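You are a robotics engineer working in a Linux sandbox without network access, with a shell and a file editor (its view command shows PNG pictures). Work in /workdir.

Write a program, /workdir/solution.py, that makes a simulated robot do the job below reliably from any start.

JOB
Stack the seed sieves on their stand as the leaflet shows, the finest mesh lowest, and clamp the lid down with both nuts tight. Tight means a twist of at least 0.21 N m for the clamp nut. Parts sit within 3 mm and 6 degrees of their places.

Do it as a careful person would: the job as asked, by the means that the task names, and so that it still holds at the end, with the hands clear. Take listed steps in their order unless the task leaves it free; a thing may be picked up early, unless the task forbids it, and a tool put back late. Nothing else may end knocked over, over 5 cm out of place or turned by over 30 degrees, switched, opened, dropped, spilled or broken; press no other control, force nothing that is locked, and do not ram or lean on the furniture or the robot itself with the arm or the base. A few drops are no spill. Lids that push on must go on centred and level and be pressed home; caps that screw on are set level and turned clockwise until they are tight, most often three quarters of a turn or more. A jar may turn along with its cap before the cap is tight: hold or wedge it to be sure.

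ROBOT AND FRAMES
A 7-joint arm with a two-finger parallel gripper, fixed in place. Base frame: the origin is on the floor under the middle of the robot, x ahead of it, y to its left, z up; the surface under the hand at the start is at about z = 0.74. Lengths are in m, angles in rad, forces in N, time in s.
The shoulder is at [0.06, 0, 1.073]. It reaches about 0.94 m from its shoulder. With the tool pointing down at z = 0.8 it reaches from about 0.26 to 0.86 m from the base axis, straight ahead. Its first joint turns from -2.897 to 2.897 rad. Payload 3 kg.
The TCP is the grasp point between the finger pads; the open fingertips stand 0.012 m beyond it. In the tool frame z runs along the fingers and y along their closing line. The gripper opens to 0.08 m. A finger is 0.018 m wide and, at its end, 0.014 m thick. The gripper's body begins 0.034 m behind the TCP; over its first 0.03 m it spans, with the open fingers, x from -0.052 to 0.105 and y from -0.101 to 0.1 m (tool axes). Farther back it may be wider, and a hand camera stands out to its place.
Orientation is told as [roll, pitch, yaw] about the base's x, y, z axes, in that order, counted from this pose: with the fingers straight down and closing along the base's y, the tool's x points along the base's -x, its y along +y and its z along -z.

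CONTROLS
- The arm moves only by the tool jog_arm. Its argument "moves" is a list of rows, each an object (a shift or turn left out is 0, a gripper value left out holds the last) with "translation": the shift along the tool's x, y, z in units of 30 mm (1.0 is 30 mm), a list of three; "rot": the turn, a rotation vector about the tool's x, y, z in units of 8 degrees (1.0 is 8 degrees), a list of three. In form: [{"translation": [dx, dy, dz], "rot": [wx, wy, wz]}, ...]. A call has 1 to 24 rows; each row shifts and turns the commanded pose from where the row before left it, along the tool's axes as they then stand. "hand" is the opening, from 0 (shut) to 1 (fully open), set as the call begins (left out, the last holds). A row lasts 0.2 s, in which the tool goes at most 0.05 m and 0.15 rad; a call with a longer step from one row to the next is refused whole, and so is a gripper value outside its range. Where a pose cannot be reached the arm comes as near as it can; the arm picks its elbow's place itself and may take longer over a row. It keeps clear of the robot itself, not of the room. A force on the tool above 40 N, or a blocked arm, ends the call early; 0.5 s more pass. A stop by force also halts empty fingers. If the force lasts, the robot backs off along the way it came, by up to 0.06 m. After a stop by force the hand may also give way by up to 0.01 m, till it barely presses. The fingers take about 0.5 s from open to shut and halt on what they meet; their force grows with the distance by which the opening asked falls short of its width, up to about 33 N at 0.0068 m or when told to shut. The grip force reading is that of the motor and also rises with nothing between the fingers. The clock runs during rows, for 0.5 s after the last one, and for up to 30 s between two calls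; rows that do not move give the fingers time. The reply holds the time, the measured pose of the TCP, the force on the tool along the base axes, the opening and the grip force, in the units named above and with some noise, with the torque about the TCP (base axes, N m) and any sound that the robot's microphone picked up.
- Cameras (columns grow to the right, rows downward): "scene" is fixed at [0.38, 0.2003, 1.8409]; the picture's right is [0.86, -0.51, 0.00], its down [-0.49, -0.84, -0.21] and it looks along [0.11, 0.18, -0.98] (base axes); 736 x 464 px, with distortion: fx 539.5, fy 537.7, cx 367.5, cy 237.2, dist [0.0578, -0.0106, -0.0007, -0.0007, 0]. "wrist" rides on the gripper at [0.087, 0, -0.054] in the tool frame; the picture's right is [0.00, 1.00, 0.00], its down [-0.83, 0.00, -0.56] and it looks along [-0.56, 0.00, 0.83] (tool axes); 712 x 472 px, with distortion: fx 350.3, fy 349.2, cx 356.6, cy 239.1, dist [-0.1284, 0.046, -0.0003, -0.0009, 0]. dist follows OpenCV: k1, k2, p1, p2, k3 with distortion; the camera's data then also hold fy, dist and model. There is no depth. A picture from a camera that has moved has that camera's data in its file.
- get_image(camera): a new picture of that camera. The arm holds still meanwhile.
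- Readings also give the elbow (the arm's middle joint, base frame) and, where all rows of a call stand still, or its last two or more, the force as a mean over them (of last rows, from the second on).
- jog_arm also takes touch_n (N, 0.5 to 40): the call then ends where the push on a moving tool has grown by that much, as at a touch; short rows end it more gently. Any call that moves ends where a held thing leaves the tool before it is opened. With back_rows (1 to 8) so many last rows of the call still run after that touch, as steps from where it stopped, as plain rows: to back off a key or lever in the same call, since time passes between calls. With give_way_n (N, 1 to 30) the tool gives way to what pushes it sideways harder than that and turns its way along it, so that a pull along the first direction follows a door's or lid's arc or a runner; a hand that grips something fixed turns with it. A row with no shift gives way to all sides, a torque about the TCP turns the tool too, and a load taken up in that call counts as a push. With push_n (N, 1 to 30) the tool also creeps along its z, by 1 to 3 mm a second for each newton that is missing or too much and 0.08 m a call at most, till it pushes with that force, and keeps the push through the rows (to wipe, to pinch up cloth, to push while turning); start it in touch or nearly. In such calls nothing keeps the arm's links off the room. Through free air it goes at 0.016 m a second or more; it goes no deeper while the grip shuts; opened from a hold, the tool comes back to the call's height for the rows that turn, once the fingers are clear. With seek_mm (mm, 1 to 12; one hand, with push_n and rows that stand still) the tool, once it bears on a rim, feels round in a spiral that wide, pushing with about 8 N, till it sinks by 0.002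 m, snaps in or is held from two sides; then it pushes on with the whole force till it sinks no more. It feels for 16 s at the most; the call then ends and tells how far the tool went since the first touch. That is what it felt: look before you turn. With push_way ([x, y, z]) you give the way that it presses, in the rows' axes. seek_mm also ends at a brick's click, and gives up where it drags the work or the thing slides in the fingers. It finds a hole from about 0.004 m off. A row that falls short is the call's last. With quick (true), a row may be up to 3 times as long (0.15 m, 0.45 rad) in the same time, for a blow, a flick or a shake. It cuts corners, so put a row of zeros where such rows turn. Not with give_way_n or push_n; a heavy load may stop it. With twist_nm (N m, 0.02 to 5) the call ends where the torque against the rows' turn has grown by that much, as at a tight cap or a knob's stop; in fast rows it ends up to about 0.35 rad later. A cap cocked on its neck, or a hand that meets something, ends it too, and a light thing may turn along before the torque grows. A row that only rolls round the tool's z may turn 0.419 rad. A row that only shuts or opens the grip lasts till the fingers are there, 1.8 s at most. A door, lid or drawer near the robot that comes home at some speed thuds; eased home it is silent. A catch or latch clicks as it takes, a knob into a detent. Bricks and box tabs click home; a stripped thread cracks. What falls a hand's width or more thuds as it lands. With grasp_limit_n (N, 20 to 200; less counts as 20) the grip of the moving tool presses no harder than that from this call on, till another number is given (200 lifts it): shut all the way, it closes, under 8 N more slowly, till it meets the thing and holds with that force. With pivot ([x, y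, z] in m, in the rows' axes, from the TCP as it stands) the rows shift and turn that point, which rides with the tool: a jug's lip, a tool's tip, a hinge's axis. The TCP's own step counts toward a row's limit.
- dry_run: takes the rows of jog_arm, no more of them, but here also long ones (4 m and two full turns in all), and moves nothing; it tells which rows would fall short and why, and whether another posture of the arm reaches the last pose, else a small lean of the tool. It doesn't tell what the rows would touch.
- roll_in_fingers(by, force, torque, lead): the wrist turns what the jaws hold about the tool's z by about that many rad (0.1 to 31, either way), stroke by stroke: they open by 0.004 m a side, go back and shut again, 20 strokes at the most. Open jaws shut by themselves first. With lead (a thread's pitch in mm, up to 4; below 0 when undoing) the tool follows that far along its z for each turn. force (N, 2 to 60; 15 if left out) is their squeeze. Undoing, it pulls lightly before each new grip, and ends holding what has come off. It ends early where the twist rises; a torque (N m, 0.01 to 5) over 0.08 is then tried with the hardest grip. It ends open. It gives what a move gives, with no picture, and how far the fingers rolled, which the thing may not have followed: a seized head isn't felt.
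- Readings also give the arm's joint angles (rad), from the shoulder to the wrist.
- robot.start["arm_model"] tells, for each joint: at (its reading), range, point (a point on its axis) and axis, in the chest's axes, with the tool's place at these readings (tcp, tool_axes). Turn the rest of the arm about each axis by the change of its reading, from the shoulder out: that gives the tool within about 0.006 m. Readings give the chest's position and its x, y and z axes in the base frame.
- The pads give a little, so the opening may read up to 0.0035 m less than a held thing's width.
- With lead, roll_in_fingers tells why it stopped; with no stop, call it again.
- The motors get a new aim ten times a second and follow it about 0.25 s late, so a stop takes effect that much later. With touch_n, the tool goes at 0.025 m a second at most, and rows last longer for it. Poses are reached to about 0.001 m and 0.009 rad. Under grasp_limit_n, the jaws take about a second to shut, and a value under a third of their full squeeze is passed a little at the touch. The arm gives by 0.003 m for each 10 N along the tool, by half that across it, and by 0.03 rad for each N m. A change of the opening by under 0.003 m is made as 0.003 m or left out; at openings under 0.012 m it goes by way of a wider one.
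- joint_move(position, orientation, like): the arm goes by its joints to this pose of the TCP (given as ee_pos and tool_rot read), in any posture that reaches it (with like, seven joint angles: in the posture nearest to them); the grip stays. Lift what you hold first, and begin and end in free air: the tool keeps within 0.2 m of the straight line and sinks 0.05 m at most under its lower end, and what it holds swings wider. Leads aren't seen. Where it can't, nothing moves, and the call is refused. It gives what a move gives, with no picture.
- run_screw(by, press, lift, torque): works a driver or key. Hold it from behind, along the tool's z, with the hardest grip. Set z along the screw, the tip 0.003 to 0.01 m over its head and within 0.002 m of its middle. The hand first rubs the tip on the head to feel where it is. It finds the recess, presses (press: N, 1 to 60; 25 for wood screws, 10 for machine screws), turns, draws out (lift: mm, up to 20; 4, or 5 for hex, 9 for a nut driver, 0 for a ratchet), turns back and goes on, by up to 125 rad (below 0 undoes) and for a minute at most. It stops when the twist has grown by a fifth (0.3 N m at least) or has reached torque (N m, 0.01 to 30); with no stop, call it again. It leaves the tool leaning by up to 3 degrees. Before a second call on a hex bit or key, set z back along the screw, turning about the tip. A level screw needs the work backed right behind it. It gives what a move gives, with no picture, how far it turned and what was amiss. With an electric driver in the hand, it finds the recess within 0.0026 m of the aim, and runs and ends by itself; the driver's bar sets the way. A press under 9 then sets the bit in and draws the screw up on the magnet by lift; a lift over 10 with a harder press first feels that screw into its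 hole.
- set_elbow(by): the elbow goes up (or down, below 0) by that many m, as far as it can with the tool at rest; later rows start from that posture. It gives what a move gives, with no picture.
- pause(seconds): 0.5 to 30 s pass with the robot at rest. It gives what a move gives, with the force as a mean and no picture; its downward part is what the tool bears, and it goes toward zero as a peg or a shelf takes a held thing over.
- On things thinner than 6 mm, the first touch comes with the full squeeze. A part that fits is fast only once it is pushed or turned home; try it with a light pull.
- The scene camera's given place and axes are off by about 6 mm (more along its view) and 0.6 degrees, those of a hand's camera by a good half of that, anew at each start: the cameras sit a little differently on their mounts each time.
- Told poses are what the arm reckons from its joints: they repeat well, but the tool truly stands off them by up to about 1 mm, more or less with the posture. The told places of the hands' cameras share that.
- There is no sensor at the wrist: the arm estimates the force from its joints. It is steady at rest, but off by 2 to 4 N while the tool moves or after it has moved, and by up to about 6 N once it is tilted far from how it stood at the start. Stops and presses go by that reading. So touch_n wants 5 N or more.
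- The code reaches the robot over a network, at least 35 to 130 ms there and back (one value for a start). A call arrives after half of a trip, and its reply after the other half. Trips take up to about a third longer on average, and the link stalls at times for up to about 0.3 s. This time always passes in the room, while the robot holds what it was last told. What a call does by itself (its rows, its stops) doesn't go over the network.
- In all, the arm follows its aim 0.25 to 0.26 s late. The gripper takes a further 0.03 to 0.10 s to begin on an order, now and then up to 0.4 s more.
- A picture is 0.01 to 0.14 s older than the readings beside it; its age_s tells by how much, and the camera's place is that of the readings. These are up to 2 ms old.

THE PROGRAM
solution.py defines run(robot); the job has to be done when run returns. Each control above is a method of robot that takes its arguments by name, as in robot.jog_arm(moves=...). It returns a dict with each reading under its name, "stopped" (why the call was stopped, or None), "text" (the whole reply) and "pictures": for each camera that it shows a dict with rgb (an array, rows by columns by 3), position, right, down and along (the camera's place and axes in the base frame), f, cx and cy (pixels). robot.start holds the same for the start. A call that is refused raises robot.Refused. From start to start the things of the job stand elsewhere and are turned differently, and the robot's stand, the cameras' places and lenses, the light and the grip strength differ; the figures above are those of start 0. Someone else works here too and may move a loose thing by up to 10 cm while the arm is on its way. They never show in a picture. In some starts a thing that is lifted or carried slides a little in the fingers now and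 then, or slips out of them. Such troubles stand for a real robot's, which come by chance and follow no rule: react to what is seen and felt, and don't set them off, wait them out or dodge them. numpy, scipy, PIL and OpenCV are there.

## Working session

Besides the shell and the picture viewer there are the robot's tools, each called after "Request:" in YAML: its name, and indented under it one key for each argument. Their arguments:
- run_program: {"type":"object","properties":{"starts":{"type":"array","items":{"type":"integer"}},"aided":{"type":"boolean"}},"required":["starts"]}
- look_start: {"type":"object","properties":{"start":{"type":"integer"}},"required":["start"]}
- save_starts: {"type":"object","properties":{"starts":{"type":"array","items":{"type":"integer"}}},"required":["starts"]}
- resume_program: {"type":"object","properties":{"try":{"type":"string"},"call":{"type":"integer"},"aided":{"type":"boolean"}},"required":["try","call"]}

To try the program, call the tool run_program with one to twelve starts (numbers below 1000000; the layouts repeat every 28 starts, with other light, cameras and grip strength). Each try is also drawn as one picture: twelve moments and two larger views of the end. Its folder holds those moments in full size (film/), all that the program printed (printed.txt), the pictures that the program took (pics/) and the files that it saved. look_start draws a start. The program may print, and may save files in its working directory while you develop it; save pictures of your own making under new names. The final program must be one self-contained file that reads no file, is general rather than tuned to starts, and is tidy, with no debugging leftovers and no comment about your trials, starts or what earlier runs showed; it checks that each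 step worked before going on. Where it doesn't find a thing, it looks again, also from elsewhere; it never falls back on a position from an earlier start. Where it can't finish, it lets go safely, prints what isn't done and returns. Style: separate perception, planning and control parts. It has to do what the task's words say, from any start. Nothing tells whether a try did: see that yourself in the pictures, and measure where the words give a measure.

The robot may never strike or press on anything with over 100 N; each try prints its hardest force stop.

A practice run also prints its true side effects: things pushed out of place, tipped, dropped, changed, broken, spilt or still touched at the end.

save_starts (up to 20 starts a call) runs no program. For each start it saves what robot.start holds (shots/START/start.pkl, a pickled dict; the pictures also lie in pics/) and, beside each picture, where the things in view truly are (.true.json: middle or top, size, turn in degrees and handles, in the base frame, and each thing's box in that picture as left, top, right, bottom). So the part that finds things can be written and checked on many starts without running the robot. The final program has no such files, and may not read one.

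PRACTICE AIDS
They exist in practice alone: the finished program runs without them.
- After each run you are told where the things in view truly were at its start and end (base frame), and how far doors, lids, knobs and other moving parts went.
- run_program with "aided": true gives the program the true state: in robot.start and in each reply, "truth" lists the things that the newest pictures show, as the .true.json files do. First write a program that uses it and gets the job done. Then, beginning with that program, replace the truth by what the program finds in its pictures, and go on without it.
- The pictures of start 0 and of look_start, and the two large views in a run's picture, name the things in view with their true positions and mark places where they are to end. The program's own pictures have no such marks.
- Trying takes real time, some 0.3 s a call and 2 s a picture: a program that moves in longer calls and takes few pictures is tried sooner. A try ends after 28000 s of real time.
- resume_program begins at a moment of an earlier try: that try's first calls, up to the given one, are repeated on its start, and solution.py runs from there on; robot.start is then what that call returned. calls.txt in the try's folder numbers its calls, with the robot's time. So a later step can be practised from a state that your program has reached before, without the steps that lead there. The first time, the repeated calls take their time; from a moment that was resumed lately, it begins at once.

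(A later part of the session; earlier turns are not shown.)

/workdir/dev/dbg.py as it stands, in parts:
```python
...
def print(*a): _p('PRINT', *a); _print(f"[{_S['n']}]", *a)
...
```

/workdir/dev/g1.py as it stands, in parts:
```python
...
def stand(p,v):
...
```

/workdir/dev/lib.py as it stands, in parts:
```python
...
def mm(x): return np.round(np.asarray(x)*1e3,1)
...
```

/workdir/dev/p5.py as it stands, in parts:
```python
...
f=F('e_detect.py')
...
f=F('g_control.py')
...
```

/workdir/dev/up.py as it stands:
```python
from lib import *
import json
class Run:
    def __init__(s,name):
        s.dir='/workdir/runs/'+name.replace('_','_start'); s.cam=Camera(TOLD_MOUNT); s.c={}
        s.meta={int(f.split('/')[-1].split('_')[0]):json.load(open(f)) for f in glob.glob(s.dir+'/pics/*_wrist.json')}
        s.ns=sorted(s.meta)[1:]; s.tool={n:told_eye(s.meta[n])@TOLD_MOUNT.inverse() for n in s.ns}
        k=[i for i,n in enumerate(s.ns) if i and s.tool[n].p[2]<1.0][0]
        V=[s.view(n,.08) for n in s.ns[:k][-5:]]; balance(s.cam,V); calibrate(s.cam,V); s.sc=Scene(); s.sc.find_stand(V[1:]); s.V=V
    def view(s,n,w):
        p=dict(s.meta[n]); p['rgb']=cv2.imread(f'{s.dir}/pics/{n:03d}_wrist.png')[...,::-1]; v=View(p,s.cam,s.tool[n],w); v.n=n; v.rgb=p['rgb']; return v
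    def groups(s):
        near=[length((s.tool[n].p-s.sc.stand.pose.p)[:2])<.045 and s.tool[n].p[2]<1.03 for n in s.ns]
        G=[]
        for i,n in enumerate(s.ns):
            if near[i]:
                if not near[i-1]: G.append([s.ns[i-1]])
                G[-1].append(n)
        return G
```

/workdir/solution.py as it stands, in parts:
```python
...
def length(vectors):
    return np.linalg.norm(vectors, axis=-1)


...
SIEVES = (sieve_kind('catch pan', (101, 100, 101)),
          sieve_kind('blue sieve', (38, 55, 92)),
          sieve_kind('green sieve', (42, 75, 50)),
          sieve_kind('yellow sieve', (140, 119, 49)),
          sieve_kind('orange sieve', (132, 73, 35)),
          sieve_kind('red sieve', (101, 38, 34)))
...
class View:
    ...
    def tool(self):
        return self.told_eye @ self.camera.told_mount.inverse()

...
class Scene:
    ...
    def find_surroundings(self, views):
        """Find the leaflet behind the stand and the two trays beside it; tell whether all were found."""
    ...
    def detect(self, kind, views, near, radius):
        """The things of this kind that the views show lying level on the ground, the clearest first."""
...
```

View /workdir/dev/washers_on.png

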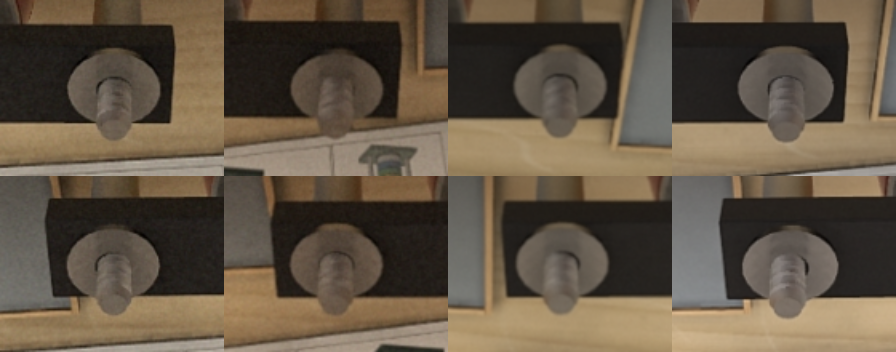

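```bash
cd /workdir/dev && cat > t41.py <<'EOF'
from up import *
R=Run('045_144'); sc=R.sc; sc.find_surroundings(R.V[1:]); G=R.groups(); tiles=[]
for n in R.ns:
    if G[4][-1]<n<G[5][-1] and R.tool[n].p[2]<.95 and length((R.tool[n].p-sc.stand.pose.p)[:2])>.15:
        v=R.view(n,.06); f=sc.detect(SIEVES[5],[v],R.tool[n].p,.2)
        print(n,mm(R.tool[n].p),[(mm(b.pose.p),round(b.match,2)) for b in f[:1]]); tiles.append(cv2.resize(v.rgb,None,fx=.4,fy=.4))
cv2.imwrite('red144.png',np.hstack(tiles[:5])[...,::-1])
EOF
python3 t41.py; cd ..; cat runs/036_*/printed.txt runs/045_*/printed.txt | grep Attempt | cut -c1-110; cat runs/036_*/printed.txt runs/045_*/printed.txt | grep -o '0\.[0-9]* N m' | sort | sed -n '1p;$p'; cmp solution.py runs/045_start144/solution.py && echo final-is-tested
```

```text
191 [316.6 353.9 903. ] [(array([331.9, 388.7, 739.2]), 0.51)]
193 [315.3 357.  814.2] [(array([331.5, 389. , 739.2]), 0.5)]
217 [276.4 322.  904.6] [(array([303.1, 346. , 739.2]), 0.52)]
219 [277.3 321.6 814.5] [(array([303.3, 345.8, 739.5]), 0.49)]
226 [277.  320.2 814.1] []
Attempt 1 to place the right washer: the washer does not lie where it was seen.
Attempt 1 to place the red sieve: the red sieve has left the fingers.
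Attempt 1 to place the lid: the lid has left the fingers.
Attempt 1 to place the clamp bar: the clamp bar has left the fingers.
Attempt 1 to place the right nut: the right nut had to be set down for a straighter grip.
Attempt 1 to place the catch pan: the fingers did not shut on the catch pan.
Attempt 1 to place the right nut: the right nut had to be set down for a straighter grip.
Attempt 1 to place the lid: the lid has left the fingers.
Attempt 1 to place the clamp bar: the clamp bar has left the fingers.
Attempt 1 to place the right nut: the right nut had to be set down for a straighter grip.
Attempt 1 to place the catch pan: the arm was stopped on its way (stopped in row 13: the held thing left the t
Attempt 1 to place the green sieve: the green sieve does not lie where it was seen.
Attempt 1 to place the right washer: the washer does not lie where it was seen.
Attempt 1 to place the red sieve: the fingers met something above the red sieve.
Attempt 1 to place the right washer: the washer does not lie where it was seen.
Attempt 1 to place the orange sieve: the arm was stopped on its way (stopped in row 9: the held thing left the
Attempt 1 to place the right nut: the nut does not lie where it was seen.
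0.31 N m
0.54 N m
final-is-tested
```

View /workdir/dev/red144.png

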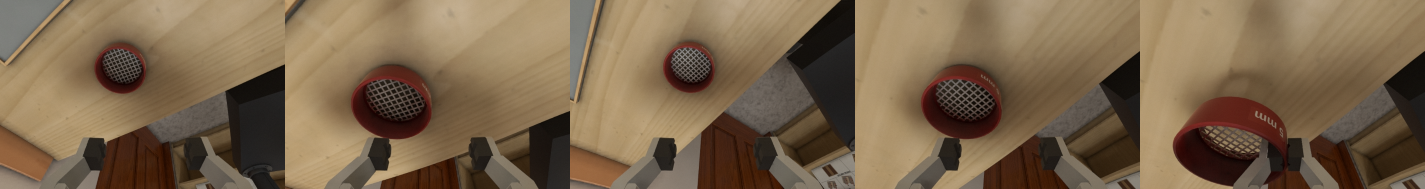

